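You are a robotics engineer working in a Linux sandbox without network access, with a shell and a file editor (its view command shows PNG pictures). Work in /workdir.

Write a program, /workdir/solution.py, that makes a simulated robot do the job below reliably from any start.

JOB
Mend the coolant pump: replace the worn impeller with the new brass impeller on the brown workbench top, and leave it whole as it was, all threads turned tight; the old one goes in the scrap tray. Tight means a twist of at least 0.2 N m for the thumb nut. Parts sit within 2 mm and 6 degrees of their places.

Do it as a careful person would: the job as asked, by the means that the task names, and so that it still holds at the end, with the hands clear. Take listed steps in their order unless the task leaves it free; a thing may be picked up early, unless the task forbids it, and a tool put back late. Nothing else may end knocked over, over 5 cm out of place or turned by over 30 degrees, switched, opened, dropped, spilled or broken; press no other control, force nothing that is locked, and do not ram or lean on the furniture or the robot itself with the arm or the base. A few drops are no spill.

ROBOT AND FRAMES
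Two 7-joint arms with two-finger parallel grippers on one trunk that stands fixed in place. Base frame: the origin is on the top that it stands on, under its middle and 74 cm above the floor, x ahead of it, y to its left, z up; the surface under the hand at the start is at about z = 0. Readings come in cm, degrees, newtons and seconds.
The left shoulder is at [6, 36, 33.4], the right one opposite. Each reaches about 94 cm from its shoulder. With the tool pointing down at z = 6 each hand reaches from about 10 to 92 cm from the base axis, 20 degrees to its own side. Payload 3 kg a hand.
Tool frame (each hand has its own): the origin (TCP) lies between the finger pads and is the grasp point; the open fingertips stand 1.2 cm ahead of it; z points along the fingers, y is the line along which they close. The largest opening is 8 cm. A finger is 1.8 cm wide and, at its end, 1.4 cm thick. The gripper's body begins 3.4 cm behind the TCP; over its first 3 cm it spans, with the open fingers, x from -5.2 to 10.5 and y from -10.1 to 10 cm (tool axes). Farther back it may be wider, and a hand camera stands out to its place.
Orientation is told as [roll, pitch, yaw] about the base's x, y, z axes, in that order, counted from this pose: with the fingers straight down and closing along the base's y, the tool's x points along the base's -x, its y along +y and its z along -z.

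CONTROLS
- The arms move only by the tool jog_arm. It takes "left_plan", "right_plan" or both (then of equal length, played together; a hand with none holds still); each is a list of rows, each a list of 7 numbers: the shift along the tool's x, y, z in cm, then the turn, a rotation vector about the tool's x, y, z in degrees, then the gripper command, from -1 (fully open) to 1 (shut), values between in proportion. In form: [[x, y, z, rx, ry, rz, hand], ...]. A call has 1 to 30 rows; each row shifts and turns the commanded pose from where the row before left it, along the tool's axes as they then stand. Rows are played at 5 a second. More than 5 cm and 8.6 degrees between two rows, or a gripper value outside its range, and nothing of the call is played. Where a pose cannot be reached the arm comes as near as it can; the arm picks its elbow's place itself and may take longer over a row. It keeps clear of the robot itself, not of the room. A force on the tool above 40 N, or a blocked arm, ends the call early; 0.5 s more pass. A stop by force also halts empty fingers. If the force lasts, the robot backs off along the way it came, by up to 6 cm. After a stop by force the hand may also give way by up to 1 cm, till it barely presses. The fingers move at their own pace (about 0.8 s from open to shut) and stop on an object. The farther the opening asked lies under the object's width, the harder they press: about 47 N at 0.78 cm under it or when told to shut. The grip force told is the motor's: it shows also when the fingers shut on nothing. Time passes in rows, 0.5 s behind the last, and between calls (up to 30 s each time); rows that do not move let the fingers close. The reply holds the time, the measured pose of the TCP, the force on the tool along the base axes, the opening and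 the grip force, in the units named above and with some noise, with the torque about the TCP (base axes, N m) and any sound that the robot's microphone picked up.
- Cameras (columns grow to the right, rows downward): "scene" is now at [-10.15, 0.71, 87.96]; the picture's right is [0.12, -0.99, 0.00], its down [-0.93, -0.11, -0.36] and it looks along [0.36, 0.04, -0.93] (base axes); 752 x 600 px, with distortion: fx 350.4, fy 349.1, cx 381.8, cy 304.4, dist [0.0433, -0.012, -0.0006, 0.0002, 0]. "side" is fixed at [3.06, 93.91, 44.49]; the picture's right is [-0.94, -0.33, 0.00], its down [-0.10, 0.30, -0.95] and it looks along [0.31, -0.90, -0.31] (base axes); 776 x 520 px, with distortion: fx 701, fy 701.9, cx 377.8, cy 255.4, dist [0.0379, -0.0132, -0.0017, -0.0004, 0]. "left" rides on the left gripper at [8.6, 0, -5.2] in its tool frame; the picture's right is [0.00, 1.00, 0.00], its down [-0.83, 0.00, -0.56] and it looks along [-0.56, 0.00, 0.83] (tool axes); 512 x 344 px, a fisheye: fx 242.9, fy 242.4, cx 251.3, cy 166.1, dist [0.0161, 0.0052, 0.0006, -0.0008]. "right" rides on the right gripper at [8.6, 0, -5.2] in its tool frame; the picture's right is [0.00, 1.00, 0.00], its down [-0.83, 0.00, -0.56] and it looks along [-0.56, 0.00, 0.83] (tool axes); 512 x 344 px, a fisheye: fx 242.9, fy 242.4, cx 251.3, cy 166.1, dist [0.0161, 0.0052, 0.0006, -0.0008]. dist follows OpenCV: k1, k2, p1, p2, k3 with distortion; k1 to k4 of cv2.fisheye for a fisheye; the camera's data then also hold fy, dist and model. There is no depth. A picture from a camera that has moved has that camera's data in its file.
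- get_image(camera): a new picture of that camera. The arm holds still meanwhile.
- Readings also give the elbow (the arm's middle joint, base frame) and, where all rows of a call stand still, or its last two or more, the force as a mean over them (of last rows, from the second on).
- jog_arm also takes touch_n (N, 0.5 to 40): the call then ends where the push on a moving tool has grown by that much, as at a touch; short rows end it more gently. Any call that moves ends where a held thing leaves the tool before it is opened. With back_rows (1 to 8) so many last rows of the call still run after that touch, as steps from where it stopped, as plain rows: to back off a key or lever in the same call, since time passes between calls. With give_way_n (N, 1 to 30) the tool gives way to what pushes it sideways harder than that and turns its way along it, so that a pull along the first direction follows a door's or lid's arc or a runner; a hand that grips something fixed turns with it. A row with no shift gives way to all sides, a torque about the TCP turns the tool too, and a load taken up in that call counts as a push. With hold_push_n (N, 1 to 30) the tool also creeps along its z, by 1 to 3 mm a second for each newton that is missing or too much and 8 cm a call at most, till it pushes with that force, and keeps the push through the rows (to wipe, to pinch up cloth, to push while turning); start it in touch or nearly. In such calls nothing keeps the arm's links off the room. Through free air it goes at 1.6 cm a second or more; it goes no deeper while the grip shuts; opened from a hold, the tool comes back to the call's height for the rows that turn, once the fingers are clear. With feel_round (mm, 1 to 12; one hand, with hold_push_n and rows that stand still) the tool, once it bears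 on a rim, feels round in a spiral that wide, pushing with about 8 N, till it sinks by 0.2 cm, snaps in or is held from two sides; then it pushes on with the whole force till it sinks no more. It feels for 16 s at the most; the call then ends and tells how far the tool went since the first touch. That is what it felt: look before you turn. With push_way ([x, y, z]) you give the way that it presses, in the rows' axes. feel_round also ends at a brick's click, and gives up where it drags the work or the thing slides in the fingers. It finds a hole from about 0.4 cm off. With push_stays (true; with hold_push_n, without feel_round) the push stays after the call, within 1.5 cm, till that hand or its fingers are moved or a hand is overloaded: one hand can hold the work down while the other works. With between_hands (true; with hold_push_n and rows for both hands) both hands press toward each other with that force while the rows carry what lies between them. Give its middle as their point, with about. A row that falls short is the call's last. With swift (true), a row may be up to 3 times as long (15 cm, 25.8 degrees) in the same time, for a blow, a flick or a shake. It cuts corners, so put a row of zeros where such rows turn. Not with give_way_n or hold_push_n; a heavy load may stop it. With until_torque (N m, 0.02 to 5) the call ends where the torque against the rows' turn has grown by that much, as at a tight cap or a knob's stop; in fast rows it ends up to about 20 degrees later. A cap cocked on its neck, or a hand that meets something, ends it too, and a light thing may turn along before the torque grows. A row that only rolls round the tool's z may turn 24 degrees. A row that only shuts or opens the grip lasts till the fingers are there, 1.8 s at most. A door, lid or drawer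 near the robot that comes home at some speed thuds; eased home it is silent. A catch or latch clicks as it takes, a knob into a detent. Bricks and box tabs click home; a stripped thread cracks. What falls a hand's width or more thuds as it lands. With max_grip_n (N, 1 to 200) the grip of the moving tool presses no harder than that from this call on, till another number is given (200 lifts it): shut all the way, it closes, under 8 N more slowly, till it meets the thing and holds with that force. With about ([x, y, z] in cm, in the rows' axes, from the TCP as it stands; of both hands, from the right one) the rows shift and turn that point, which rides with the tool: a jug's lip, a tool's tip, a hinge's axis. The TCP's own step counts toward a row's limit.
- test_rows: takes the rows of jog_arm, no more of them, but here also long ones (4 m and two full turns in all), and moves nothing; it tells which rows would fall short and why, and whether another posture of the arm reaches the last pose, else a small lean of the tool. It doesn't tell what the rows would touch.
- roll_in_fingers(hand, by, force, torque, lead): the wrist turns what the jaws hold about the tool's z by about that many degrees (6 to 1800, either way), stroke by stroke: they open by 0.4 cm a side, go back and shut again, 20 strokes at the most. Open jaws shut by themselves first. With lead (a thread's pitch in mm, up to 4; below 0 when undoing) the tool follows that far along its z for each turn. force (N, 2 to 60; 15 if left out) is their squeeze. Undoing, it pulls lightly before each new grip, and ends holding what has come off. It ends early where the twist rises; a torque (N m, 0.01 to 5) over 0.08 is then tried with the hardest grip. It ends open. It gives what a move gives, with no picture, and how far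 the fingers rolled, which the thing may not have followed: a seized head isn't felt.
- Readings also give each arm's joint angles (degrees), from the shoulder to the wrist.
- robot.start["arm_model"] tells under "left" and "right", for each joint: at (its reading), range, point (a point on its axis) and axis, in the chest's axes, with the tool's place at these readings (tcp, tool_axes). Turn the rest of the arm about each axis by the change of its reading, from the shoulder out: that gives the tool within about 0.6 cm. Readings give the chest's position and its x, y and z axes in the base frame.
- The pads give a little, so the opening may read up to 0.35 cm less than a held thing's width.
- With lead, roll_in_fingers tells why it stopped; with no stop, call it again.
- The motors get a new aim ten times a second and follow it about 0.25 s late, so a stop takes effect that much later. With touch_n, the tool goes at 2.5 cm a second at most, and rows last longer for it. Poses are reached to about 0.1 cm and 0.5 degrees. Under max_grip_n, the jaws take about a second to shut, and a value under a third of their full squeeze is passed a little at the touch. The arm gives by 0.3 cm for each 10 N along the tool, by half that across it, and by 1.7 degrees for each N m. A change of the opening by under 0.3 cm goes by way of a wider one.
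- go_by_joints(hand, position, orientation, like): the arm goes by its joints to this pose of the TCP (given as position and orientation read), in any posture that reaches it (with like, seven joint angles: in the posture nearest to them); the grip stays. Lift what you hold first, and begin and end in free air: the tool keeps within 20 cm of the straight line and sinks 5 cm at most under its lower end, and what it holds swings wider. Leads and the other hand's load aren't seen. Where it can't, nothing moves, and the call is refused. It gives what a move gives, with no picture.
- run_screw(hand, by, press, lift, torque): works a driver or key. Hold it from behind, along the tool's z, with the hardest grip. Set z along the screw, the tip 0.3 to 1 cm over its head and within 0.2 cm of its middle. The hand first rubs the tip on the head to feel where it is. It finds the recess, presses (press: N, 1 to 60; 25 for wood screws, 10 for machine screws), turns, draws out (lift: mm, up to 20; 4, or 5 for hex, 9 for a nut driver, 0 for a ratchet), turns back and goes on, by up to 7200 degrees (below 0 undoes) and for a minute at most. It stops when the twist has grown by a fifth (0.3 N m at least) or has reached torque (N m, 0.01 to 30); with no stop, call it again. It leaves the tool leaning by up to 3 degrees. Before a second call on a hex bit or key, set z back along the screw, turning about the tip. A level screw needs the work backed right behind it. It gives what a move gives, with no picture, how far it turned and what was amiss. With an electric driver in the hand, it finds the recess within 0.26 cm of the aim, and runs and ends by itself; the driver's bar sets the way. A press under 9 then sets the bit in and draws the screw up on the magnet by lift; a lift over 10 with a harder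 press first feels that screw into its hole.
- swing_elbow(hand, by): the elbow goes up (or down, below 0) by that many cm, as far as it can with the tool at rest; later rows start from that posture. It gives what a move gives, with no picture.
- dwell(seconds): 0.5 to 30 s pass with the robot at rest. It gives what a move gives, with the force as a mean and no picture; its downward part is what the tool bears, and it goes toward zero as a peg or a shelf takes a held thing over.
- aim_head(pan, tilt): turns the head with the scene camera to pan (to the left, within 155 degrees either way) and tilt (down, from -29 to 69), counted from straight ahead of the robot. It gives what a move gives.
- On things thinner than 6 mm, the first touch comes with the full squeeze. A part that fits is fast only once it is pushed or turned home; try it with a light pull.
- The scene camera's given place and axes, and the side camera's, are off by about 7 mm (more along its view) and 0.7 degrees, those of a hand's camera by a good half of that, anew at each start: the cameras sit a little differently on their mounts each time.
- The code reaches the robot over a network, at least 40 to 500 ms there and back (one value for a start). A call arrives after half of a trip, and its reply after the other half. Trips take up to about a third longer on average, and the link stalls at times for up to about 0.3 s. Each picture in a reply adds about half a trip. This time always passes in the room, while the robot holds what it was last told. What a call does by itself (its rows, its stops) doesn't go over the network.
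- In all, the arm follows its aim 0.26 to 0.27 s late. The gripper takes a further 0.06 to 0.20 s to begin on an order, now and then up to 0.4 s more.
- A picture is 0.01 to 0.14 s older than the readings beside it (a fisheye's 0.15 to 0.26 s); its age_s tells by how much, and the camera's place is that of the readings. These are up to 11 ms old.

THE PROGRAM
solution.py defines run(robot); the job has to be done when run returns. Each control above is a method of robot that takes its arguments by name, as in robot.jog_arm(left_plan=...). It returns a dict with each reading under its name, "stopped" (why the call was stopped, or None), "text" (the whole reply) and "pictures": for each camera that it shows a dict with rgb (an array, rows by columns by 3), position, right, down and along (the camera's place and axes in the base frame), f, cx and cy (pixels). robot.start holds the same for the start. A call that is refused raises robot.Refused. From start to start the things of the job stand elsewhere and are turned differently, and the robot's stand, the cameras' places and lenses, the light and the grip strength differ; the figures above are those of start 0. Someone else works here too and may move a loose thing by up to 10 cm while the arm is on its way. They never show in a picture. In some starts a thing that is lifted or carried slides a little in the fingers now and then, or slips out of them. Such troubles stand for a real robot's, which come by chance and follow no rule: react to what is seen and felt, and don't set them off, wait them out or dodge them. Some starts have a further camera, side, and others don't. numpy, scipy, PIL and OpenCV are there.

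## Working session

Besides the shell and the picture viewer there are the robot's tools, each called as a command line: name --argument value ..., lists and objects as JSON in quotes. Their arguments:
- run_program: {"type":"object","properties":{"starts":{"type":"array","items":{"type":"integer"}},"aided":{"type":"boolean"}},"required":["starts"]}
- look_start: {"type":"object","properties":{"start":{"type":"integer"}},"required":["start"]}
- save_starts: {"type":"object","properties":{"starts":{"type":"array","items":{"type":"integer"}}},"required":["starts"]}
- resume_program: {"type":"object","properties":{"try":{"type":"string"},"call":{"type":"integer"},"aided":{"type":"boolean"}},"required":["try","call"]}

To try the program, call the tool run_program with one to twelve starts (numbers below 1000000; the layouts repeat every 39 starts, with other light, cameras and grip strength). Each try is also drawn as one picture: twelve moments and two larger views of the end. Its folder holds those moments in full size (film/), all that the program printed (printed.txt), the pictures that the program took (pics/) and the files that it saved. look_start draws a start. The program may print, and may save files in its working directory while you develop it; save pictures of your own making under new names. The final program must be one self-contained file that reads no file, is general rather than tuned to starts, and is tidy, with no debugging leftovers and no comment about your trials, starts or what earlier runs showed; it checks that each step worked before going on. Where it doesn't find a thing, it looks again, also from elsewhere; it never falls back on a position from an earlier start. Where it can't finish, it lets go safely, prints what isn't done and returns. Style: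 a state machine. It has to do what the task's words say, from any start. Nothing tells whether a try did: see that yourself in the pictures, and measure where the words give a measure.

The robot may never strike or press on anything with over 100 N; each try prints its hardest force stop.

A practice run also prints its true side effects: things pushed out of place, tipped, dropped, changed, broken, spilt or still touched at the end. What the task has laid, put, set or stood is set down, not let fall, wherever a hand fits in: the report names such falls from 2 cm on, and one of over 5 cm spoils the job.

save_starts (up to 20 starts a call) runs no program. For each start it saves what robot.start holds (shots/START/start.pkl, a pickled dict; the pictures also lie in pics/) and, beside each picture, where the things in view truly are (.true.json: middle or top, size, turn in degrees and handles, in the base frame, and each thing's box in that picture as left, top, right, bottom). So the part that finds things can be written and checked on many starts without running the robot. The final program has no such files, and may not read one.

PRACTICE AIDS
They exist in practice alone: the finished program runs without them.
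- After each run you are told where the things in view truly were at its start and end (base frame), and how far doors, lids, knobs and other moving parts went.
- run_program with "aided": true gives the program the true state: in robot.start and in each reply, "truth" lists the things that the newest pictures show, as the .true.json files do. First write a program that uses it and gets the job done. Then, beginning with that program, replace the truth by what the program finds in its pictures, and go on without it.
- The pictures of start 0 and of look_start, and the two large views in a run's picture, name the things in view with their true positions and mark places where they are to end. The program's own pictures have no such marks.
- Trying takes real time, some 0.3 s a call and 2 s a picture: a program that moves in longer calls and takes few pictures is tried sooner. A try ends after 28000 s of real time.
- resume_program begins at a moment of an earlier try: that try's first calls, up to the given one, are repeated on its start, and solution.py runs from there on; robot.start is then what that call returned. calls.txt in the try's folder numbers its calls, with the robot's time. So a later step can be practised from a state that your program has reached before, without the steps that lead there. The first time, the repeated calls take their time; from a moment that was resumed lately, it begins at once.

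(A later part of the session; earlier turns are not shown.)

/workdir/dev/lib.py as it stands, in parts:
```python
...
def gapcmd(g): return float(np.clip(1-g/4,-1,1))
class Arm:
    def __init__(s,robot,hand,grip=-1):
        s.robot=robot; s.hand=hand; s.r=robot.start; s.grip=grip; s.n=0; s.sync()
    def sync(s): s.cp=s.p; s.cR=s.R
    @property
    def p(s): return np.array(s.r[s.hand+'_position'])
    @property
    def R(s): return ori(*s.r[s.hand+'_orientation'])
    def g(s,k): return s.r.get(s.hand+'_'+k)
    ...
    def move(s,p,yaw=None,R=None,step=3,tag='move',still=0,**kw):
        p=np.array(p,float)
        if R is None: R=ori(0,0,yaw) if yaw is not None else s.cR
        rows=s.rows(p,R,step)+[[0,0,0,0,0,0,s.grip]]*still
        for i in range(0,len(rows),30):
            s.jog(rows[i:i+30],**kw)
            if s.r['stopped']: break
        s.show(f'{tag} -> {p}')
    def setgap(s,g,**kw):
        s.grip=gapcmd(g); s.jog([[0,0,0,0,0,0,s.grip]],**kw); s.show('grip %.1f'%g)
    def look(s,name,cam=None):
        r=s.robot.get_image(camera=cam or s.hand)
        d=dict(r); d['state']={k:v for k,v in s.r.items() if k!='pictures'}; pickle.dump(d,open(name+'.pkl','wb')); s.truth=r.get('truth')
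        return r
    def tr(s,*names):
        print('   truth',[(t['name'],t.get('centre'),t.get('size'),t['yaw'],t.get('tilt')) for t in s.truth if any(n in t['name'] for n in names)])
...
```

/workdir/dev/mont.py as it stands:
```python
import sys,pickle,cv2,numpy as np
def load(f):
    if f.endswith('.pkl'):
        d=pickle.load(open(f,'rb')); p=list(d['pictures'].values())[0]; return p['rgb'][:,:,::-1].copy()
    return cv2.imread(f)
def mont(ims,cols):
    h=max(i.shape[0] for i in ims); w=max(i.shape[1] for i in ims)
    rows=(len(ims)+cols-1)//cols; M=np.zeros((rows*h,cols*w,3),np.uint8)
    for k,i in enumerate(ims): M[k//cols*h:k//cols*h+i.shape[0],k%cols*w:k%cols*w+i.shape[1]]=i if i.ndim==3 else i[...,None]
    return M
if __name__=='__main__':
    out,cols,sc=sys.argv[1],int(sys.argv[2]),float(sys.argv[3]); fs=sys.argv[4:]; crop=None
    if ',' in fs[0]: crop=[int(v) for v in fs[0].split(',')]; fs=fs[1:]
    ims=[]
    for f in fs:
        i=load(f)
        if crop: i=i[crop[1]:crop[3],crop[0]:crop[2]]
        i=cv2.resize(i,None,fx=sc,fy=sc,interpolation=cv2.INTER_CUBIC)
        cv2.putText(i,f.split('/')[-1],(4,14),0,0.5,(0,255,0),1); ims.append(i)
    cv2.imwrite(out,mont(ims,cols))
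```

View /workdir/my/a.png

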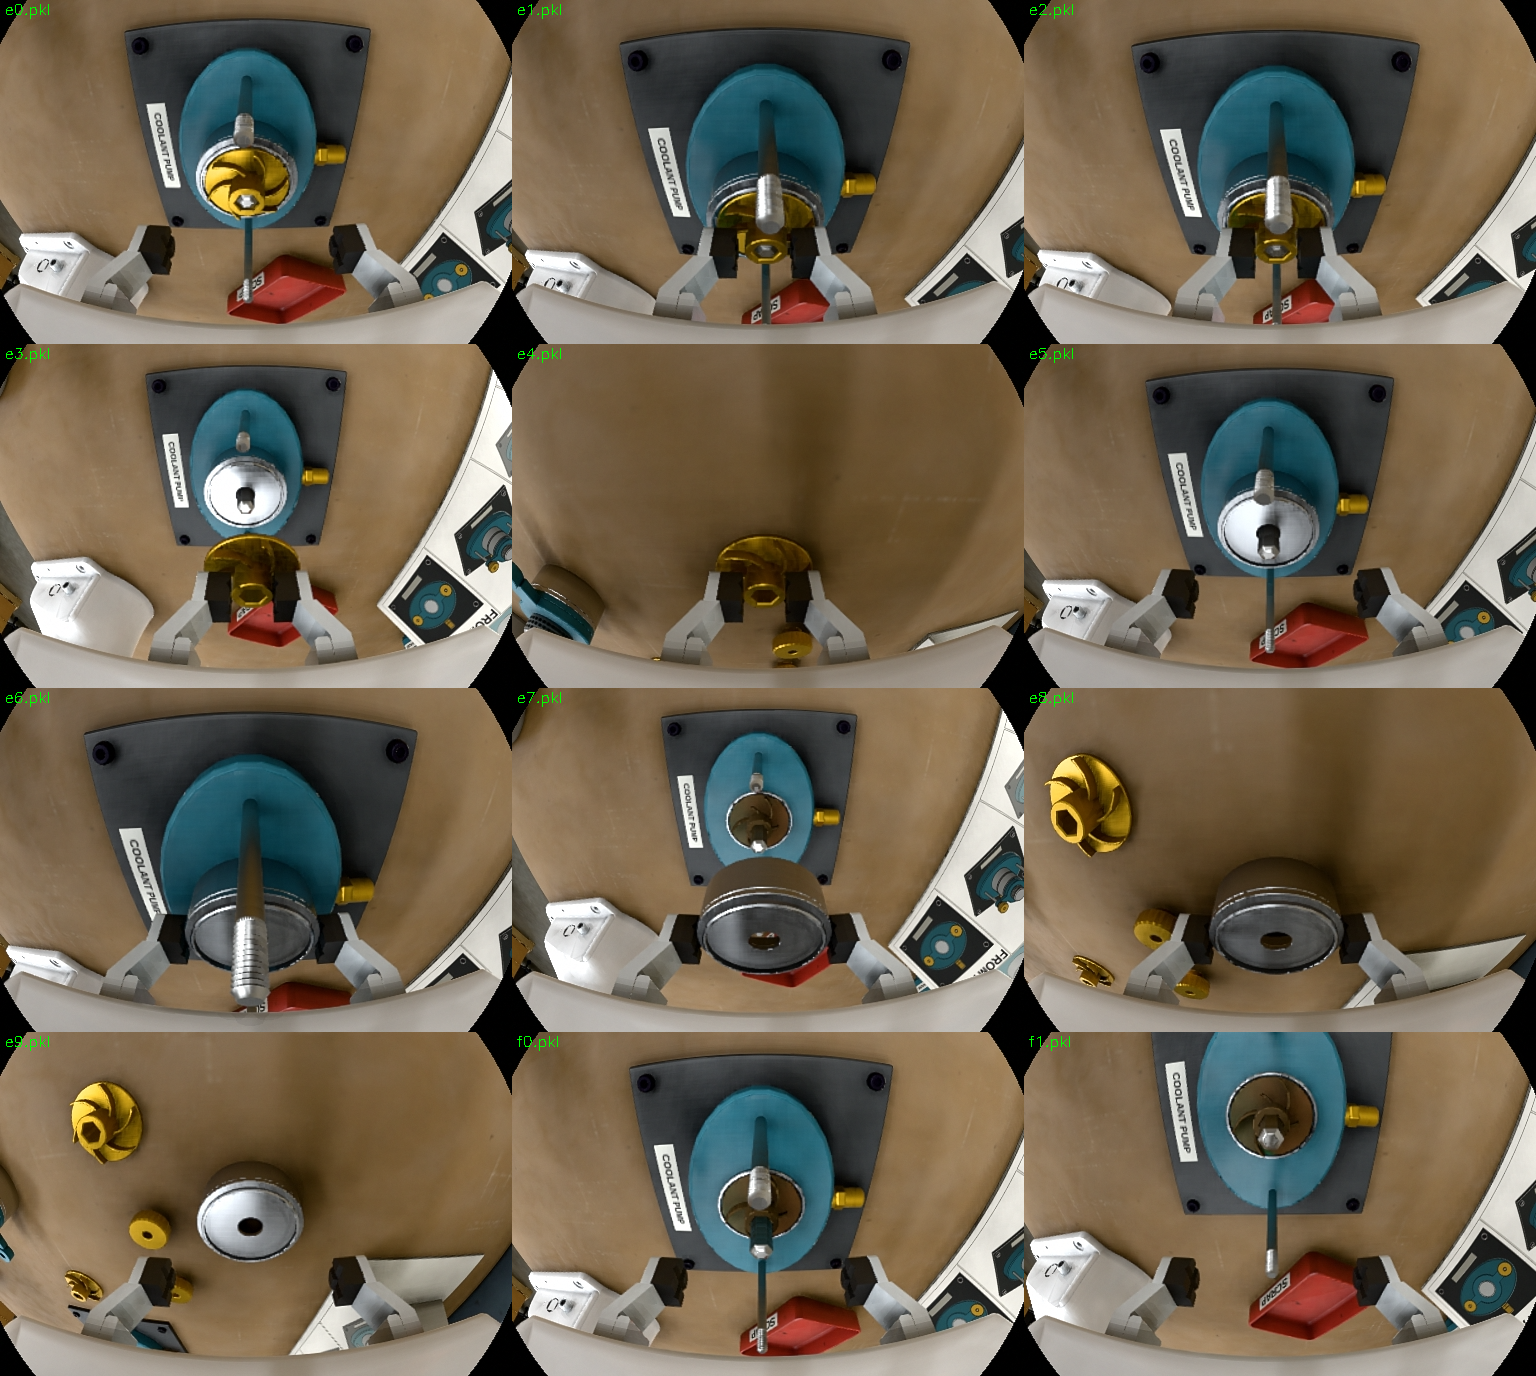

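```bash
cd /workdir; tail -2 runs/008_start5/calls.txt; python3 - <<'EOF'
s=open('dev/lib.py').read()
s=s.replace("""s.sync()
        return s.r
    def settle""","""s.sync()
        elif np.linalg.norm(s.g('mean force') or s.g('ft_force'))<3 and any(any(r[:3]) for r in rows) and np.linalg.norm(s.cp-p0)>1:
            s.n+=1; k=max(1/(s.n+1),0.15)
            s.cp=s.cp+k*(s.p-s.cp); s.cR=Rot.from_rotvec(k*Rot.from_matrix(s.R@s.cR.T).as_rotvec()).as_matrix()@s.cR
        return s.r
    def settle""").replace("s.cp=s.p; s.cR=s.R","s.cp=s.p; s.cR=s.R; s.n=0")
open('dev/lib.py','w').write(s)
EOF
cat > solution.py <<'EOF'
import sys; sys.path.insert(0,'/workdir/dev')
from lib import *
def run(robot):
    a=Arm(robot,'left',gapcmd(7.5))
    a.move([27.5,-15,9],-90)
    for yaw in (-90,-105,-120,-75,-60):
        a.move([27.5,-15,7],yaw)
        a.move([27.5,-15,3.6],yaw,touch_n=3,step=0.3)
        if a.r['stopped']:
            a.move(a.cp-[0,0,0.25],still=3)
        a.look('s%d'%-yaw,'side')
        a.move([27.5,-15,7],yaw)
    a.move([27.5,-15,8],-115); a.look('g0')
    a.setgap(3)
    a.settle([27.5,-15,8])
    a.move(a.cp*[1,1,0]+[0,0,3.6],touch_n=3,step=0.3); a.look('g1')
    a.move(a.cp+[0,0,0.15])
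    a.setgap(0,max_grip_n=20); a.look('g2')
    for i in range(4): a.move(a.cp+[0,0,1],still=2)
    a.move([27.5,-15,12]); a.look('g3')
    a.move([31.7,-32,12],-90); a.look('g4')
    a.move([31.7,-35.8,6],-90)
    a.move([31.7,-35.8,1],-90,touch_n=3,step=0.3)
    a.setgap(3); a.look('g5')
    a.move([31.7,-35.8,12],-90); a.look('g6')
    a.move([27.5,-15,12],-115)
    a.move([27.5,-15,9],-115); a.look('g7'); a.look('g7s','side')
    a.move([27.5,-15,12],-115)
    a.move([26.5,-0.6,12],-104)
    a.setgap(3)
    a.move([26.5,-0.6,5],-104); a.settle([26.5,-0.6,5]); a.look('g8')
    a.move(a.cp*[1,1,0]+[0,0,1],touch_n=3,step=0.3)
    a.move(a.cp+[0,0,0.15])
    a.setgap(0,max_grip_n=20); a.look('g9')
    a.move([26.5,-0.6,12],-104); a.look('ga'); a.tr('imp')
    a.move([27.5,-15,12],-120)
    a.move([27.5,-15,9],-120); a.settle([27.5,-15,9]); a.look('gb'); a.tr('imp')
EOF
```

```text
162 615.7 s get_image
163 616.0 s get_image
```

resume_program --try "runs/008_start5" --call 161 --aided true

```text
start 5: the program ran to its end; ended at 711 s after 73 calls; force stops 0; side effects: pu impeller is still touched; picture: runs/009_start5/film.png
truly, at the start (base frame, cm): brass impeller middle [26.5, -0.6, 0.9], turned -44.0 degrees; stage chamber middle [27.5, -15.0, 3.5], turned -90.0 degrees; stage chamber middle [27.5, -15.0, 5.6], turned -90.0 degrees; suction cover middle [27.5, -15.0, 7.9], turned -90.0 degrees; thumb nut middle [27.5, -9.8, 8.7], turned -90.0 degrees; thumb nut middle [27.5, -20.2, 8.7], turned -90.0 degrees; scrap top [31.7, -35.8, 0.4], turned -122.0 degrees; pump leaflet middle [59.1, -17.3, 13.3], turned -96.0 degrees; electric motor middle [64.5, -49.8, 5.6], turned -110.0 degrees; scrap tray middle [31.7, -35.8, 1.5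], turned -122.0 degrees
truly, at the end (base frame, cm): brass impeller middle [27.6, -14.9, 7.6], turned -60.0 degrees; stage chamber middle [44.3, 10.1, 1.3], turned -90.0 degrees; brass impeller middle [36.3, 15.7, 0.9], turned -90.0 degrees; stage chamber middle [22.0, 12.0, 1.3], turned -90.0 degrees; suction cover middle [22.0, 12.0, 3.5], turned -90.0 degrees; thumb nut middle [38.1, 2.0, 0.8], turned 92.0 degrees; thumb nut middle [37.8, 8.8, 0.8], turned -179.0 degrees; worn impeller middle [31.7, -35.8, 1.3], turned -65.0 degrees; scrap top [31.7, -35.8, 0.4], turned -122.0 degrees; scrap tray middle [31.7, -35.8, 1.5], turned -122.0 degrees; pump leaflet middle [59.1, -17.3, 13.3], turned -96.0 degrees; electric motor middle [64.5, -49.8, 5.6], turned -110.0 degrees
 
move -> [ 27.5 -15.   12. ] | t 685.3 p [ 27.38 -14.82  12.05] o [0.2, -0.3, -114.8] F [0.3, 1.1, -1.2] T [0.01, 0.03, -0.04] gap 3.03 0.0 q7 -46.1 
move -> [ 27.5 -15.    9. ] | t 686.4 p [ 27.51 -14.84   9.06] o [0.1, -0.2, -114.8] F [0.7, 0.3, -0.6] T [0.0, 0.0, 0.0] gap 3.03 0.1 q7 -45.7 
move -> [ 27.5 -15.   12. ] | t 688.2 p [ 27.63 -14.93  11.95] o [-0.1, 0.1, -115.1] F [0.0, -0.1, 0.4] T [-0.04, 0.02, 0.0] gap 3.03 0.1 q7 -46.2 
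move -> [26.5 -0.6 12. ] | t 690.0 p [26.74 -0.79 12.  ] o [0.1, -0.2, -104.0] F [0.2, -0.5, -1.4] T [-0.01, 0.01, 0.02] gap 3.03 0.0 q7 -43.2 
grip 3.0 | t 691.0 p [26.76 -0.87 12.06] o [0.0, -0.1, -104.0] F [-0.14, -0.11, 0.38] T [-0.01, -0.05, 0.01] gap 3.03 0.0 q7 -43.3 
move -> [26.5 -0.6  5. ] | t 692.3 p [26.55 -0.81  4.94] o [-0.1, -0.1, -104.0] F [0.1, 0.1, 0.9] T [-0.01, 0.01, 0.03] gap 3.03 0.1 q7 -43.0 
settle 5 | t 698.0 p [26.52 -0.62  4.92] o [-0.1, -0.1, -104.0] F [-0.4, -0.1, 0.5] T [0.04, 0.0, -0.02] gap 3.03 0.1 q7 -43.0 
move -> [26.5  -0.57  1.  ] | t 701.5 p [26.47 -0.59  2.03] o [0.0, -0.1, -104.0] F [0.6, -0.3, 0.2] T [0.03, 0.01, -0.01] gap 3.03 0.0 q7 -42.5 STOP stopped in row 12 (left hand): the force on the tool changed by as much as was asked; the 
move -> [26.5  -0.57  2.18] | t 702.5 p [26.56 -0.65  2.12] o [0.0, -0.1, -104.0] F [0.1, 0.1, -0.5] T [0.03, -0.03, 0.0] gap 3.03 0.2 q7 -42.6 
grip 0.0 | t 704.5 p [26.56 -0.65  2.12] o [0.0, -0.1, -104.0] F [0.06, 0.01, -0.1] T [0.0, 0.01, 0.0] gap 1.86 17.1 q7 -42.6 
move -> [26.5 -0.6 12. ] | t 706.4 p [26.19 -0.63 11.94] o [-0.1, -0.1, -104.0] F [-0.4, 0.2, 0.0] T [0.03, 0.0, 0.0] gap 1.86 17.6 q7 -42.9 
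   truth [('brass impeller', [26.2, -0.6, 10.7], [4.7, 4.7, 1.7], -44.0, 0), ('brass impeller', [36.3, 15.7, 0.9], [4.7, 4.7, 1.7], -90.0, 0), ('worn impeller', [31.7, -35.8, 1.3], [4.7, 4.7, 1.7], -65.0, 0)]
move -> [ 27.5 -15.   12. ] | t 708.6 p [ 27.53 -15.02  11.88] o [-0.2, 0.0, -120.0] F [-0.1, -0.7, -1.1] T [0.01, -0.01, -0.02] gap 1.86 17.6 q7 -50.9 
move -> [ 27.5 -15.    9. ] | t 709.5 p [ 27.51 -14.85   8.96] o [0.0, 0.1, -120.0] F [0.2, 0.6, -0.3] T [-0.01, -0.01, -0.02] gap 1.86 17.4 q7 -50.2 
settle 1 | t 710.5 p [ 27.54 -14.97   8.9 ] o [-0.1, 0.1, -120.1] F [0.5, -1.2, -1.2] T [0.05, 0.03, -0.01] gap 1.86 17.3 q7 -50.2 
   truth [('brass impeller', [27.6, -14.9, 7.6], [4.7, 4.7, 1.7], -60.0, 0), ('brass impeller', [36.3, 15.7, 0.9], [4.7, 4.7, 1.7], -90.0, 0), ('worn impeller', [31.7, -35.8, 1.3], [4.7, 4.7, 1.7], -65.0, 0)]
```

```bash
cd /workdir; R=$(ls -d runs/* | tail -1); echo $R; cat $R/printed.txt | cut -c1-200 | head -34; python3 dev/mont.py my/a.png 3 1 $R/g?.pkl;  python3 dev/mont.py my/b.png 3 1.5 250,180,600,450 $R/s*[0-9].pkl $R/g7s.pkl
```

```text
runs/009_start5
move -> [ 27.5 -15.    9. ] | t 616.6 p [ 27.34 -14.95   9.18] o [0.0, 0.1, -89.8] F [-0.2, -1.0, 0.5] T [-0.01, 0.03, 0.01] gap 7.47 0.2 q7 -36.1 
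move -> [ 27.5 -15.    7. ] | t 617.5 p [ 27.58 -15.04   7.01] o [-0.1, 0.3, -89.8] F [-0.7, -0.5, 0.3] T [0.0, 0.01, 0.02] gap 7.47 0.0 q7 -37.4 
move -> [ 27.5 -15.    3.6] | t 620.4 p [ 27.57 -15.03   4.59] o [0.3, -0.1, -90.3] F [0.5, 0.5, 1.0] T [-0.01, 0.0, -0.04] gap 7.47 0.0 q7 -39.7 STOP stopped in row 10 (left hand): the force on the t
move -> [ 27.51 -15.     4.34] | t 622.0 p [ 27.52 -15.18   4.56] o [0.0, -0.6, -90.3] F [-0.37, 1.66, 4.31] T [-0.28, -0.05, -0.05] gap 7.47 0.1 q7 -40.4 
move -> [ 27.5 -15.    7. ] | t 623.4 p [ 27.69 -15.08   6.9 ] o [-0.1, -0.1, -90.3] F [-0.9, 0.2, 0.6] T [-0.04, -0.01, -0.03] gap 7.47 0.2 q7 -38.6 
move -> [ 27.5 -15.    7. ] | t 624.5 p [ 27.66 -15.04   7.01] o [0.0, 0.0, -105.0] F [-0.1, -0.5, 0.0] T [-0.01, 0.02, 0.0] gap 7.47 0.1 q7 -50.8 
move -> [ 27.5 -15.    3.6] | t 627.5 p [ 27.56 -15.06   4.6 ] o [0.1, 0.0, -105.1] F [-0.6, 0.0, 1.2] T [0.01, 0.0, -0.02] gap 7.47 0.1 q7 -51.8 STOP stopped in row 11 (left hand): the force on the t
move -> [ 27.5  -15.     4.35] | t 629.0 p [ 27.55 -15.09   4.57] o [0.1, -0.4, -105.0] F [1.01, 0.02, 3.36] T [-0.17, 0.08, 0.02] gap 7.47 0.1 q7 -52.0 
move -> [ 27.5 -15.    7. ] | t 630.4 p [ 27.4  -14.97   7.17] o [0.1, 0.0, -105.1] F [-0.6, -0.4, -0.8] T [0.01, -0.02, -0.02] gap 7.47 0.1 q7 -50.1 
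move -> [ 27.5 -15.    7. ] | t 631.6 p [ 27.43 -15.01   7.01] o [0.0, 0.1, -119.9] F [-0.3, 0.0, -0.4] T [-0.01, -0.01, -0.01] gap 7.47 0.0 q7 -62.6 
move -> [ 27.5 -15.    3.6] | t 634.8 p [ 27.64 -15.04   3.48] o [0.0, 0.2, -120.0] F [0.4, -0.2, -0.2] T [0.04, 0.03, 0.03] gap 7.47 0.0 q7 -63.9 
move -> [ 27.5 -15.    7. ] | t 636.2 p [ 27.51 -15.1    6.88] o [0.1, 0.0, -120.0] F [-0.3, -0.8, -0.3] T [0.01, -0.03, -0.03] gap 7.47 0.1 q7 -63.4 
move -> [ 27.5 -15.    7. ] | t 638.2 p [ 27.55 -15.12   7.02] o [-0.1, -0.2, -75.0] F [-0.5, 1.1, -0.2] T [-0.01, 0.06, 0.01] gap 7.47 0.1 q7 -24.2 
move -> [ 27.5 -15.    3.6] | t 641.0 p [ 27.52 -15.02   4.58] o [-0.1, -0.3, -75.0] F [0.0, 0.5, 1.2] T [-0.07, -0.01, 0.0] gap 7.47 0.1 q7 -25.6 STOP stopped in row 10 (left hand): the force on the 
move -> [ 27.5  -15.     4.33] | t 642.6 p [ 27.51 -15.08   4.54] o [-0.2, -0.8, -75.1] F [-0.68, 0.71, 5.66] T [-0.32, -0.03, -0.03] gap 7.47 0.1 q7 -26.0 
move -> [ 27.5 -15.    7. ] | t 643.9 p [ 27.48 -14.88   6.79] o [-0.1, -0.2, -75.0] F [0.1, 0.0, -0.2] T [0.01, 0.01, 0.03] gap 7.47 0.0 q7 -24.0 
move -> [ 27.5 -15.    7. ] | t 645.1 p [ 27.42 -14.96   6.96] o [-0.1, -0.2, -59.9] F [0.7, 0.5, -0.1] T [-0.01, 0.0, 0.0] gap 7.47 0.1 q7 -10.2 
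move -> [ 27.5 -15.    3.6] | t 648.2 p [ 27.51 -15.13   3.64] o [-0.1, -0.1, -60.0] F [0.1, -0.4, 0.3] T [-0.03, -0.02, -0.02] gap 7.47 0.0 q7 -12.1 
move -> [ 27.5 -15.    7. ] | t 649.7 p [ 27.61 -14.89   7.15] o [-0.1, -0.2, -60.1] F [0.1, 1.0, -0.1] T [0.0, 0.0, -0.02] gap 7.47 0.1 q7 -10.9 
move -> [ 27.5 -15.    8. ] | t 651.9 p [ 27.58 -15.11   8.09] o [0.1, 0.2, -115.3] F [0.1, 0.1, 0.2] T [-0.01, 0.0, 0.03] gap 7.47 0.0 q7 -58.0 
grip 3.0 | t 655.0 p [ 27.58 -15.09   8.04] o [0.1, 0.2, -115.1] F [-0.15, 0.16, 0.15] T [-0.02, 0.01, 0.02] gap 2.96 0.0 q7 -57.8 
settle 2 | t 657.0 p [ 27.52 -15.02   8.16] o [0.1, 0.2, -115.1] F [-0.4, 0.0, -0.5] T [0.03, 0.02, -0.01] gap 2.96 0.0 q7 -57.8 
move -> [ 27.5  -14.96   3.6 ] | t 660.8 p [ 27.56 -14.97   4.22] o [0.1, 0.2, -115.1] F [-0.1, 0.6, -0.2] T [-0.01, 0.01, -0.01] gap 2.96 0.1 q7 -59.2 STOP stopped in row 15 (left hand): the force on
move -> [ 27.5  -14.96   4.37] | t 662.2 p [ 27.48 -15.02   4.38] o [0.1, 0.2, -115.1] F [0.2, 0.3, -0.6] T [0.0, 0.0, -0.01] gap 2.96 0.0 q7 -59.0 
grip 0.0 | t 663.9 p [ 27.49 -15.03   4.38] o [0.1, 0.2, -115.1] F [-0.15, 0.01, -0.02] T [-0.03, 0.0, 0.0] gap 1.86 16.9 q7 -59.0 
move -> [ 27.5  -14.96   5.37] | t 665.6 p [ 27.52 -15.03   5.24] o [0.0, 0.2, -115.1] F [-1.93, 0.87, -1.04] T [0.03, 0.02, -0.02] gap 1.86 17.2 q7 -58.6 
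move -> [ 27.5  -14.97   6.35] | t 667.0 p [ 27.54 -15.01   6.32] o [0.1, 0.2, -115.1] F [0.01, 0.32, -0.51] T [0.0, 0.0, 0.0] gap 1.86 17.2 q7 -58.0 
move -> [ 27.51 -14.97   7.35] | t 668.3 p [ 27.51 -14.96   7.24] o [0.1, 0.1, -115.1] F [-0.99, -2.37, -1.23] T [-0.06, 0.0, -0.01] gap 1.86 17.1 q7 -57.7 
move -> [ 27.51 -14.97   8.33] | t 669.7 p [ 27.56 -14.81   8.23] o [0.1, 0.2, -115.1] F [0.02, -0.17, -0.57] T [-0.03, 0.01, 0.01] gap 1.86 17.1 q7 -57.1 
move -> [ 27.5 -15.   12. ] | t 670.9 p [ 27.66 -15.01  11.93] o [0.1, 0.2, -115.0] F [0.1, -0.1, -1.3] T [-0.01, 0.01, 0.02] gap 1.86 17.6 q7 -55.2 
move -> [ 31.7 -32.   12. ] | t 673.8 p [ 31.74 -31.68  11.91] o [0.0, 0.0, -90.0] F [-0.1, -0.1, -1.3] T [0.01, -0.02, -0.01] gap 1.86 16.9 q7 -25.8 
move -> [ 31.7 -35.8   6. ] | t 675.5 p [ 31.81 -35.8    5.89] o [0.0, 0.0, -90.0] F [0.2, 0.6, -0.5] T [-0.01, -0.01, 0.01] gap 1.86 17.8 q7 -23.9 
move -> [ 31.7 -35.8   1. ] | t 679.0 p [ 31.73 -35.87   2.56] o [0.0, 0.0, -90.0] F [0.1, 0.3, 0.6] T [0.03, -0.01, 0.01] gap 1.86 17.3 q7 -23.6 STOP stopped in row 14 (left hand): the force on the t
grip 3.0 | t 680.1 p [ 31.65 -35.81   2.58] o [0.0, 0.0, -90.0] F [-0.06, -0.18, 0.12] T [-0.02, 0.0, 0.01] gap 3.03 0.1 q7 -23.6 
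```

View /workdir/my/a.png

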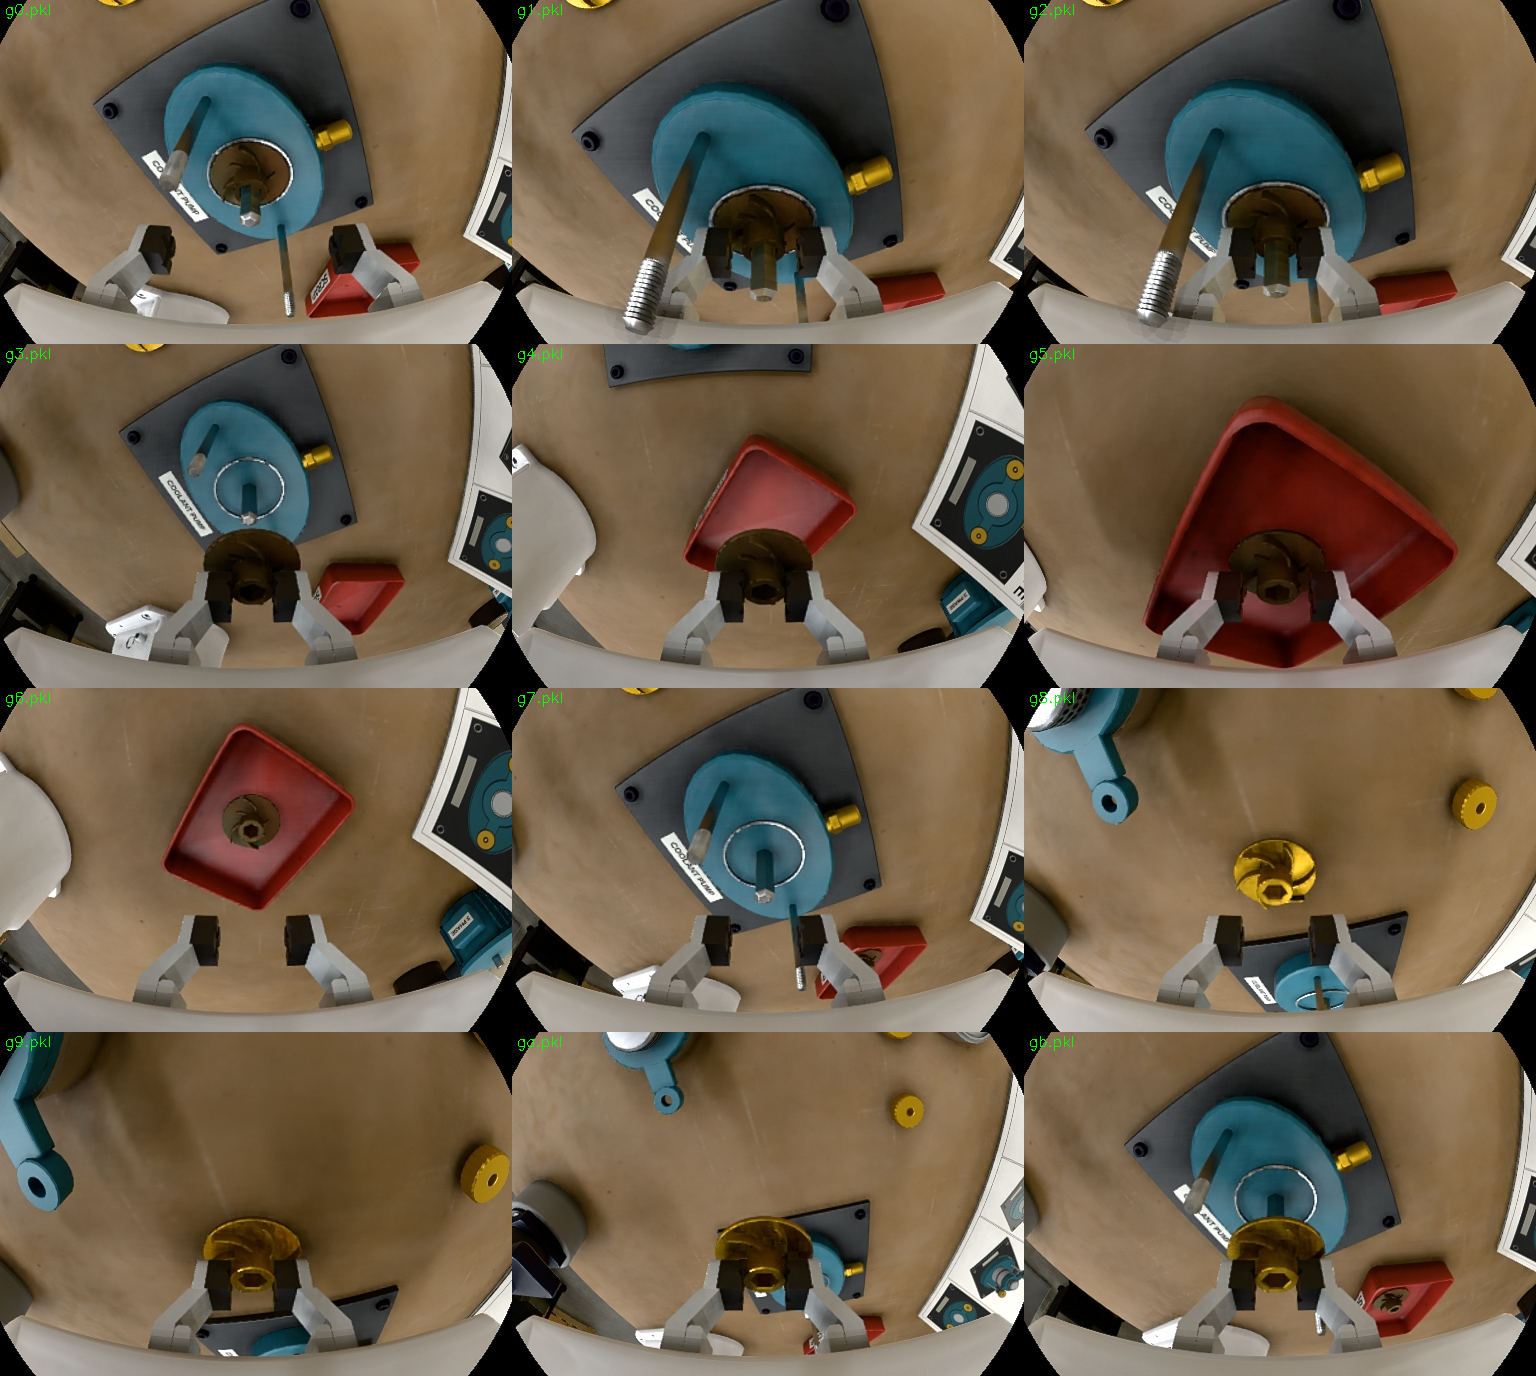

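View /workdir/my/b.png

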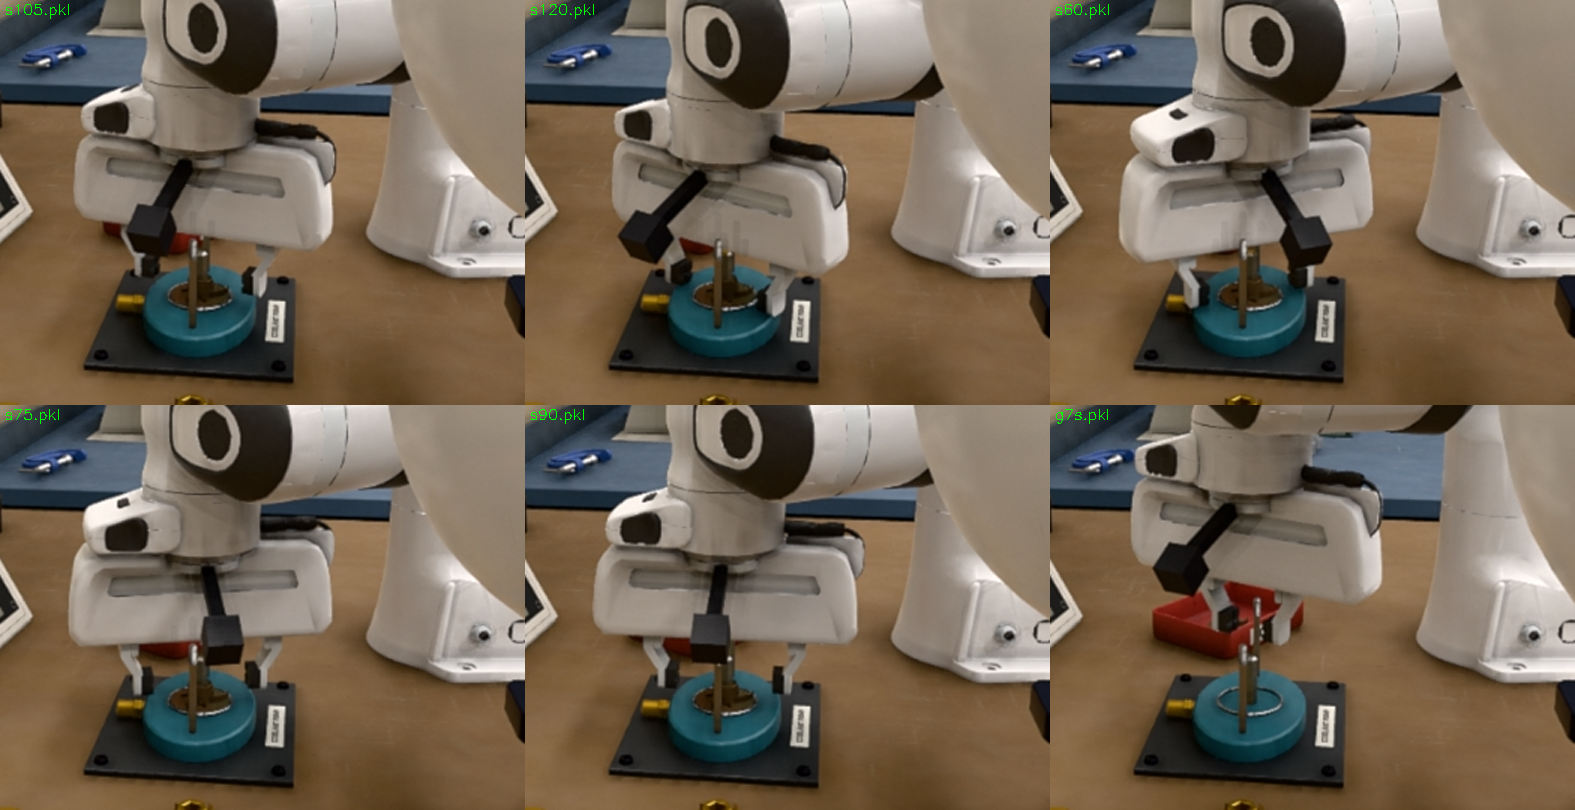

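```bash
cd /workdir; tail -2 runs/009_start5/calls.txt; cat > solution.py <<'EOF'
import sys; sys.path.insert(0,'/workdir/dev')
from lib import *
def run(robot):
    a=Arm(robot,'left',1)
    C=np.array([27.5,-15,0])
    a.move(C+[0,0,11],-120); a.move(C+[0,0,8.5],-120)
    for yaw,d in ((-120,(0,0)),(-135,(0,0)),(-140,(0,0)),(-143,(0,0)),(-146,(0,0)),(-150,(0,0)),(-150,(0.1,0)),(-150,(0,0.2)),(-150,(-0.25,0)),(-150,(0,-0.35))):
        print('---',yaw,d)
        P=C+[*d,0]
        a.move(P+[0,0,8.5],yaw); a.settle(P+[0,0,8.5],tol=0.07,n=4)
        a.move(a.cp*[1,1,0]+[0,0,6.6],touch_n=6,step=0.2,still=2)
        if a.r['stopped']: a.move(a.cp-[0,0,0.3],still=3)
        a.look('i%d_%d_%d'%(-yaw,d[0]*100,d[1]*100)); a.truth=[t for t in a.truth if t.get('centre',[0,0,0])[2]>3]; a.tr('brass')
        a.move(a.cp*[1,1,0]+[0,0,8.5],step=0.5)
EOF
```

```text
233 710.5 s jog_arm
234 710.8 s get_image
```

resume_program --try "runs/009_start5" --call 233 --aided true

```text
start 5: the program ran to its end; ended at 782 s after 61 calls; force stops 0; side effects: pu impeller is still touched; picture: runs/010_start5/film.png
truly, at the start (base frame, cm): brass impeller middle [26.5, -0.6, 0.9], turned -44.0 degrees; stage chamber middle [27.5, -15.0, 3.5], turned -90.0 degrees; stage chamber middle [27.5, -15.0, 5.6], turned -90.0 degrees; suction cover middle [27.5, -15.0, 7.9], turned -90.0 degrees; thumb nut middle [27.5, -9.8, 8.7], turned -90.0 degrees; thumb nut middle [27.5, -20.2, 8.7], turned -90.0 degrees; scrap top [31.7, -35.8, 0.4], turned -122.0 degrees; pump leaflet middle [59.1, -17.3, 13.3], turned -96.0 degrees; electric motor middle [64.5, -49.8, 5.6], turned -110.0 degrees; scrap tray middle [31.7, -35.8, 1.5], turned -122.0 degrees
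truly, at the end (base frame, cm): brass impeller middle [27.6, -15.4, 7.3], turned -91.0 degrees; stage chamber middle [44.3, 10.1, 1.3], turned -90.0 degrees; brass impeller middle [36.3, 15.7, 0.9], turned -90.0 degrees; stage chamber middle [22.0, 12.0, 1.3], turned -90.0 degrees; suction cover middle [22.0, 12.0, 3.5], turned -90.0 degrees; thumb nut middle [38.1, 2.0, 0.8], turned 92.0 degrees; thumb nut middle [37.8, 8.8, 0.8], turned -179.0 degrees; worn impeller middle [31.7, -35.8, 1.3], turned -65.0 degrees; scrap top [31.7, -35.8, 0.4], turned -122.0 degrees; scrap tray middle [31.7, -35.8, 1.5], turned -122.0 degrees; pump leaflet middle [59.1, -17.3, 13.3], turned -96.0 degrees; electric motor middle [64.5, -49.8, 5.6], turned -110.0 degrees
move -> [ 27.51 -14.75   6.6 ] | t 766.3 p [ 27.49 -14.87   7.94] o [0.3, 0.0, -150.2] F [-0.1, -0.9, -0.4] T [-0.03, -0.02, 0.0] gap 1.86 17.2 q7 -75.0 STOP stopped in row 7 (left hand): the force on the tool changed by as much as was asked; the c
move -> [ 27.51 -14.75   7.64] | t 767.8 p [ 27.53 -14.93   7.86] o [0.5, 0.0, -150.2] F [0.26, -2.77, 3.75] T [-0.14, -0.01, 0.01] gap 1.86 16.7 q7 -74.9 
   truth [('brass impeller', [27.6, -14.9, 6.7], [4.7, 4.7, 1.7], -91.0, 2)]
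move -> [ 27.51 -14.75   8.5 ] | t 769.4 p [ 27.51 -14.82   8.46] o [0.2, 0.0, -150.1] F [0.3, -0.2, -1.0] T [-0.03, -0.01, 0.03] gap 1.86 17.8 q7 -75.1 
--- -150 (-0.25, 0)
move -> [ 27.25 -15.     8.5 ] | t 770.3 p [ 27.25 -15.11   8.4 ] o [0.2, 0.0, -150.2] F [0.3, -1.5, -0.4] T [-0.01, 0.03, 0.02] gap 1.86 17.4 q7 -74.7 
settle 1 | t 771.3 p [ 27.3  -15.01   8.48] o [0.3, 0.0, -150.1] F [0.1, 0.2, -1.4] T [-0.05, 0.0, 0.0] gap 1.86 17.7 q7 -74.8 
move -> [ 27.25 -14.92   6.6 ] | t 773.4 p [ 27.32 -14.99   7.89] o [0.3, 0.0, -150.2] F [0.9, 0.5, 0.2] T [-0.02, -0.04, -0.01] gap 1.86 17.9 q7 -74.5 STOP stopped in row 7 (left hand): the force on the tool changed by as much as was asked; the c
move -> [ 27.25 -14.92   7.59] | t 775.0 p [ 27.34 -15.04   7.84] o [0.5, 0.2, -150.1] F [3.51, 0.55, 5.25] T [0.02, -0.08, 0.02] gap 1.86 17.7 q7 -74.2 
   truth [('brass impeller', [27.4, -15.0, 6.6], [4.7, 4.7, 1.7], -90.0, 2)]
move -> [ 27.25 -14.92   8.5 ] | t 776.4 p [ 27.25 -14.89   8.48] o [0.2, 0.0, -150.1] F [-0.6, 0.1, -0.4] T [0.01, 0.02, 0.04] gap 1.86 17.5 q7 -74.7 
--- -150 (0, -0.35)
move -> [ 27.5  -15.35   8.5 ] | t 777.4 p [ 27.51 -15.35   8.47] o [0.2, 0.0, -150.2] F [1.0, 0.4, -0.2] T [0.02, 0.02, -0.02] gap 1.86 17.1 q7 -74.8 
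settle 0 | t 777.4 p [ 27.51 -15.35   8.47] o [0.2, 0.0, -150.2] F [1.0, 0.4, -0.2] T [0.02, 0.02, -0.02] gap 1.86 17.1 q7 -74.8 
move -> [ 27.5  -15.35   6.6 ] | t 779.1 p [ 27.49 -15.44   8.15] o [0.3, 0.0, -150.2] F [-1.0, -0.2, 0.1] T [-0.02, 0.05, 0.0] gap 1.86 17.0 q7 -74.5 STOP stopped in row 5 (left hand): the force on the tool changed by as much as was asked; the c
move -> [ 27.5  -15.35   7.85] | t 780.6 p [ 27.51 -15.47   8.15] o [0.2, 0.0, -150.2] F [-1.27, 2.0, 7.06] T [0.06, 0.05, 0.01] gap 1.86 17.5 q7 -74.5 
   truth [('brass impeller', [27.6, -15.4, 6.9], [4.7, 4.7, 1.7], -91.0, 2)]
move -> [ 27.5  -15.35   8.5 ] | t 782.1 p [ 27.49 -15.44   8.47] o [0.2, 0.0, -150.1] F [-0.4, -0.1, -0.2] T [0.04, 0.0, -0.02] gap 1.86 17.8 q7 -74.6
```

```bash
cd /workdir; R=$(ls -d runs/* | tail -1); echo $R; grep -v "8.5 *\] |" $R/printed.txt | cut -c1-190
```

```text
runs/010_start5
move -> [ 27.5 -15.   11. ] | t 711.5 p [ 27.53 -15.07  11.05] o [-0.1, 0.1, -120.1] F [-0.9, -0.7, -0.6] T [-0.02, -0.04, 0.01] gap 1.86 16.9 q7 -50.5 
--- -120 (0, 0)
settle 3 | t 717.3 p [ 27.57 -15.     8.51] o [0.2, -0.3, -120.0] F [0.5, 0.1, -0.1] T [0.01, 0.0, 0.02] gap 1.86 17.5 q7 -50.1 
move -> [ 27.6  -14.94   6.6 ] | t 719.2 p [ 27.49 -15.05   7.91] o [0.2, -0.3, -120.0] F [0.1, -0.2, 0.2] T [0.0, -0.01, 0.01] gap 1.86 17.2 q7 -49.8 STOP stopped in row 6 (left hand): the 
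move -> [ 27.6  -14.94   7.61] | t 720.8 p [ 27.5  -15.04   7.91] o [0.2, -0.4, -120.1] F [-1.89, -0.34, 4.33] T [-0.01, 0.04, 0.04] gap 1.86 17.2 q7 -49.9 
   truth [('brass impeller', [27.5, -15.0, 6.7], [4.7, 4.7, 1.7], -60.0, 1)]
--- -135 (0, 0)
settle 0 | t 723.4 p [ 27.51 -15.01   8.48] o [0.0, 0.1, -134.6] F [0.4, 1.0, -1.2] T [-0.01, 0.02, 0.0] gap 1.86 17.3 q7 -62.4 
move -> [ 27.5 -15.    6.6] | t 725.4 p [ 27.44 -15.09   7.89] o [0.0, 0.1, -135.1] F [-0.7, 0.5, -0.1] T [-0.01, 0.0, 0.02] gap 1.86 17.5 q7 -62.5 STOP stopped in row 6 (left hand): the for
move -> [ 27.5  -15.     7.59] | t 727.0 p [ 27.44 -15.09   7.89] o [-0.1, 0.1, -135.1] F [-1.58, 2.67, 6.82] T [0.06, 0.06, -0.02] gap 1.86 17.4 q7 -62.5 
   truth [('brass impeller', [27.5, -15.0, 6.7], [4.7, 4.7, 1.7], -75.0, 1)]
--- -140 (0, 0)
settle 0 | t 729.5 p [ 27.45 -15.04   8.52] o [0.0, 0.1, -140.0] F [0.3, -0.4, -0.5] T [-0.01, -0.03, -0.03] gap 1.86 17.3 q7 -66.9 
move -> [ 27.5 -15.    6.6] | t 731.4 p [ 27.46 -15.05   7.87] o [0.0, 0.1, -139.9] F [-0.8, -0.1, 1.1] T [-0.02, -0.03, 0.03] gap 1.86 17.5 q7 -66.6 STOP stopped in row 6 (left hand): the f
move -> [ 27.5  -15.     7.57] | t 733.0 p [ 27.46 -15.05   7.87] o [0.0, 0.1, -140.0] F [-0.83, 1.69, 4.66] T [0.03, 0.05, -0.03] gap 1.86 17.1 q7 -66.6 
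   truth [('brass impeller', [27.5, -15.0, 6.6], [4.7, 4.7, 1.7], -80.0, 1)]
--- -143 (0, 0)
settle 2 | t 737.6 p [ 27.46 -15.02   8.57] o [-0.1, 0.1, -142.8] F [-0.6, -0.1, 0.0] T [0.01, -0.01, -0.02] gap 1.86 17.5 q7 -69.3 
move -> [ 27.56 -14.85   6.6 ] | t 739.6 p [ 27.49 -15.06   7.84] o [-0.1, 0.1, -142.8] F [-0.4, 0.8, 0.3] T [0.02, 0.01, 0.01] gap 1.86 16.9 q7 -69.0 STOP stopped in row 6 (left hand): the 
move -> [ 27.56 -14.85   7.54] | t 741.2 p [ 27.49 -15.06   7.84] o [0.0, 0.0, -142.8] F [-1.89, 0.36, 4.34] T [0.02, 0.03, -0.04] gap 1.86 17.1 q7 -69.1 
   truth [('brass impeller', [27.5, -15.0, 6.6], [4.7, 4.7, 1.7], -83.0, 1)]
--- -146 (0, 0)
settle 1 | t 744.7 p [ 27.47 -15.03   8.59] o [-0.1, 0.1, -145.9] F [-0.4, 0.0, -0.6] T [-0.02, -0.02, -0.02] gap 1.86 17.0 q7 -71.9 
move -> [ 27.55 -15.01   6.6 ] | t 746.6 p [ 27.5  -15.1    7.87] o [-0.1, 0.1, -145.9] F [-0.1, 0.5, 0.2] T [-0.02, 0.01, 0.0] gap 1.86 17.4 q7 -71.6 STOP stopped in row 6 (left hand): the 
move -> [ 27.55 -15.01   7.57] | t 748.1 p [ 27.51 -15.03   7.54] o [0.0, 0.0, -146.0] F [-2.31, -0.7, 0.39] T [0.0, 0.04, 0.0] gap 1.86 17.5 q7 -71.6 
   truth [('brass impeller', [27.5, -15.0, 6.3], [4.7, 4.7, 1.7], -86.0, 1)]
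--- -150 (0, 0)
settle 1 | t 751.5 p [ 27.51 -14.96   8.53] o [-0.1, 0.1, -149.6] F [0.6, 0.0, -0.6] T [0.0, 0.0, 0.01] gap 1.86 17.2 q7 -75.1 
move -> [ 27.55 -14.96   6.6 ] | t 754.6 p [ 27.48 -15.06   6.46] o [-0.1, 0.1, -149.6] F [-2.39, 0.05, -0.15] T [-0.01, 0.01, -0.03] gap 1.86 17.0 q7 -74.2 
   truth [('brass impeller', [27.5, -15.0, 5.3], [4.7, 4.7, 1.7], -90.0, 2)]
--- -150 (0.1, 0)
settle 0 | t 757.5 p [ 27.59 -15.05   8.33] o [-0.1, 0.1, -150.1] F [-0.2, -0.4, -0.9] T [0.01, 0.02, 0.03] gap 1.86 16.9 q7 -75.3 
move -> [ 27.6 -15.    6.6] | t 759.2 p [ 27.49 -15.1    7.85] o [-0.1, 0.1, -150.1] F [-0.1, -0.2, 0.0] T [0.05, 0.02, -0.01] gap 1.86 17.2 q7 -75.0 STOP stopped in row 5 (left hand): the f
move -> [ 27.6  -15.     7.55] | t 760.8 p [ 27.49 -15.1    7.85] o [-0.1, 0.2, -150.1] F [-1.06, 1.9, 4.59] T [0.05, 0.04, 0.0] gap 1.86 17.3 q7 -74.9 
   truth [('brass impeller', [27.6, -15.1, 6.7], [4.7, 4.7, 1.7], -90.0, 1)]
--- -150 (0, 0.2)
settle 1 | t 764.2 p [ 27.55 -14.81   8.48] o [-0.1, 0.1, -150.1] F [-0.3, 0.1, -1.1] T [0.02, 0.01, -0.01] gap 1.86 17.5 q7 -75.3 
move -> [ 27.51 -14.75   6.6 ] | t 766.3 p [ 27.49 -14.87   7.94] o [0.3, 0.0, -150.2] F [-0.1, -0.9, -0.4] T [-0.03, -0.02, 0.0] gap 1.86 17.2 q7 -75.0 STOP stopped in row 7 (left hand): th
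move -> [ 27.51 -14.75   7.64] | t 767.8 p [ 27.53 -14.93   7.86] o [0.5, 0.0, -150.2] F [0.26, -2.77, 3.75] T [-0.14, -0.01, 0.01] gap 1.86 16.7 q7 -74.9 
   truth [('brass impeller', [27.6, -14.9, 6.7], [4.7, 4.7, 1.7], -91.0, 2)]
--- -150 (-0.25, 0)
settle 1 | t 771.3 p [ 27.3  -15.01   8.48] o [0.3, 0.0, -150.1] F [0.1, 0.2, -1.4] T [-0.05, 0.0, 0.0] gap 1.86 17.7 q7 -74.8 
move -> [ 27.25 -14.92   6.6 ] | t 773.4 p [ 27.32 -14.99   7.89] o [0.3, 0.0, -150.2] F [0.9, 0.5, 0.2] T [-0.02, -0.04, -0.01] gap 1.86 17.9 q7 -74.5 STOP stopped in row 7 (left hand): the
move -> [ 27.25 -14.92   7.59] | t 775.0 p [ 27.34 -15.04   7.84] o [0.5, 0.2, -150.1] F [3.51, 0.55, 5.25] T [0.02, -0.08, 0.02] gap 1.86 17.7 q7 -74.2 
   truth [('brass impeller', [27.4, -15.0, 6.6], [4.7, 4.7, 1.7], -90.0, 2)]
--- -150 (0, -0.35)
settle 0 | t 777.4 p [ 27.51 -15.35   8.47] o [0.2, 0.0, -150.2] F [1.0, 0.4, -0.2] T [0.02, 0.02, -0.02] gap 1.86 17.1 q7 -74.8 
move -> [ 27.5  -15.35   6.6 ] | t 779.1 p [ 27.49 -15.44   8.15] o [0.3, 0.0, -150.2] F [-1.0, -0.2, 0.1] T [-0.02, 0.05, 0.0] gap 1.86 17.0 q7 -74.5 STOP stopped in row 5 (left hand): the 
move -> [ 27.5  -15.35   7.85] | t 780.6 p [ 27.51 -15.47   8.15] o [0.2, 0.0, -150.2] F [-1.27, 2.0, 7.06] T [0.06, 0.05, 0.01] gap 1.86 17.5 q7 -74.5 
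   truth [('brass impeller', [27.6, -15.4, 6.9], [4.7, 4.7, 1.7], -91.0, 2)]
```

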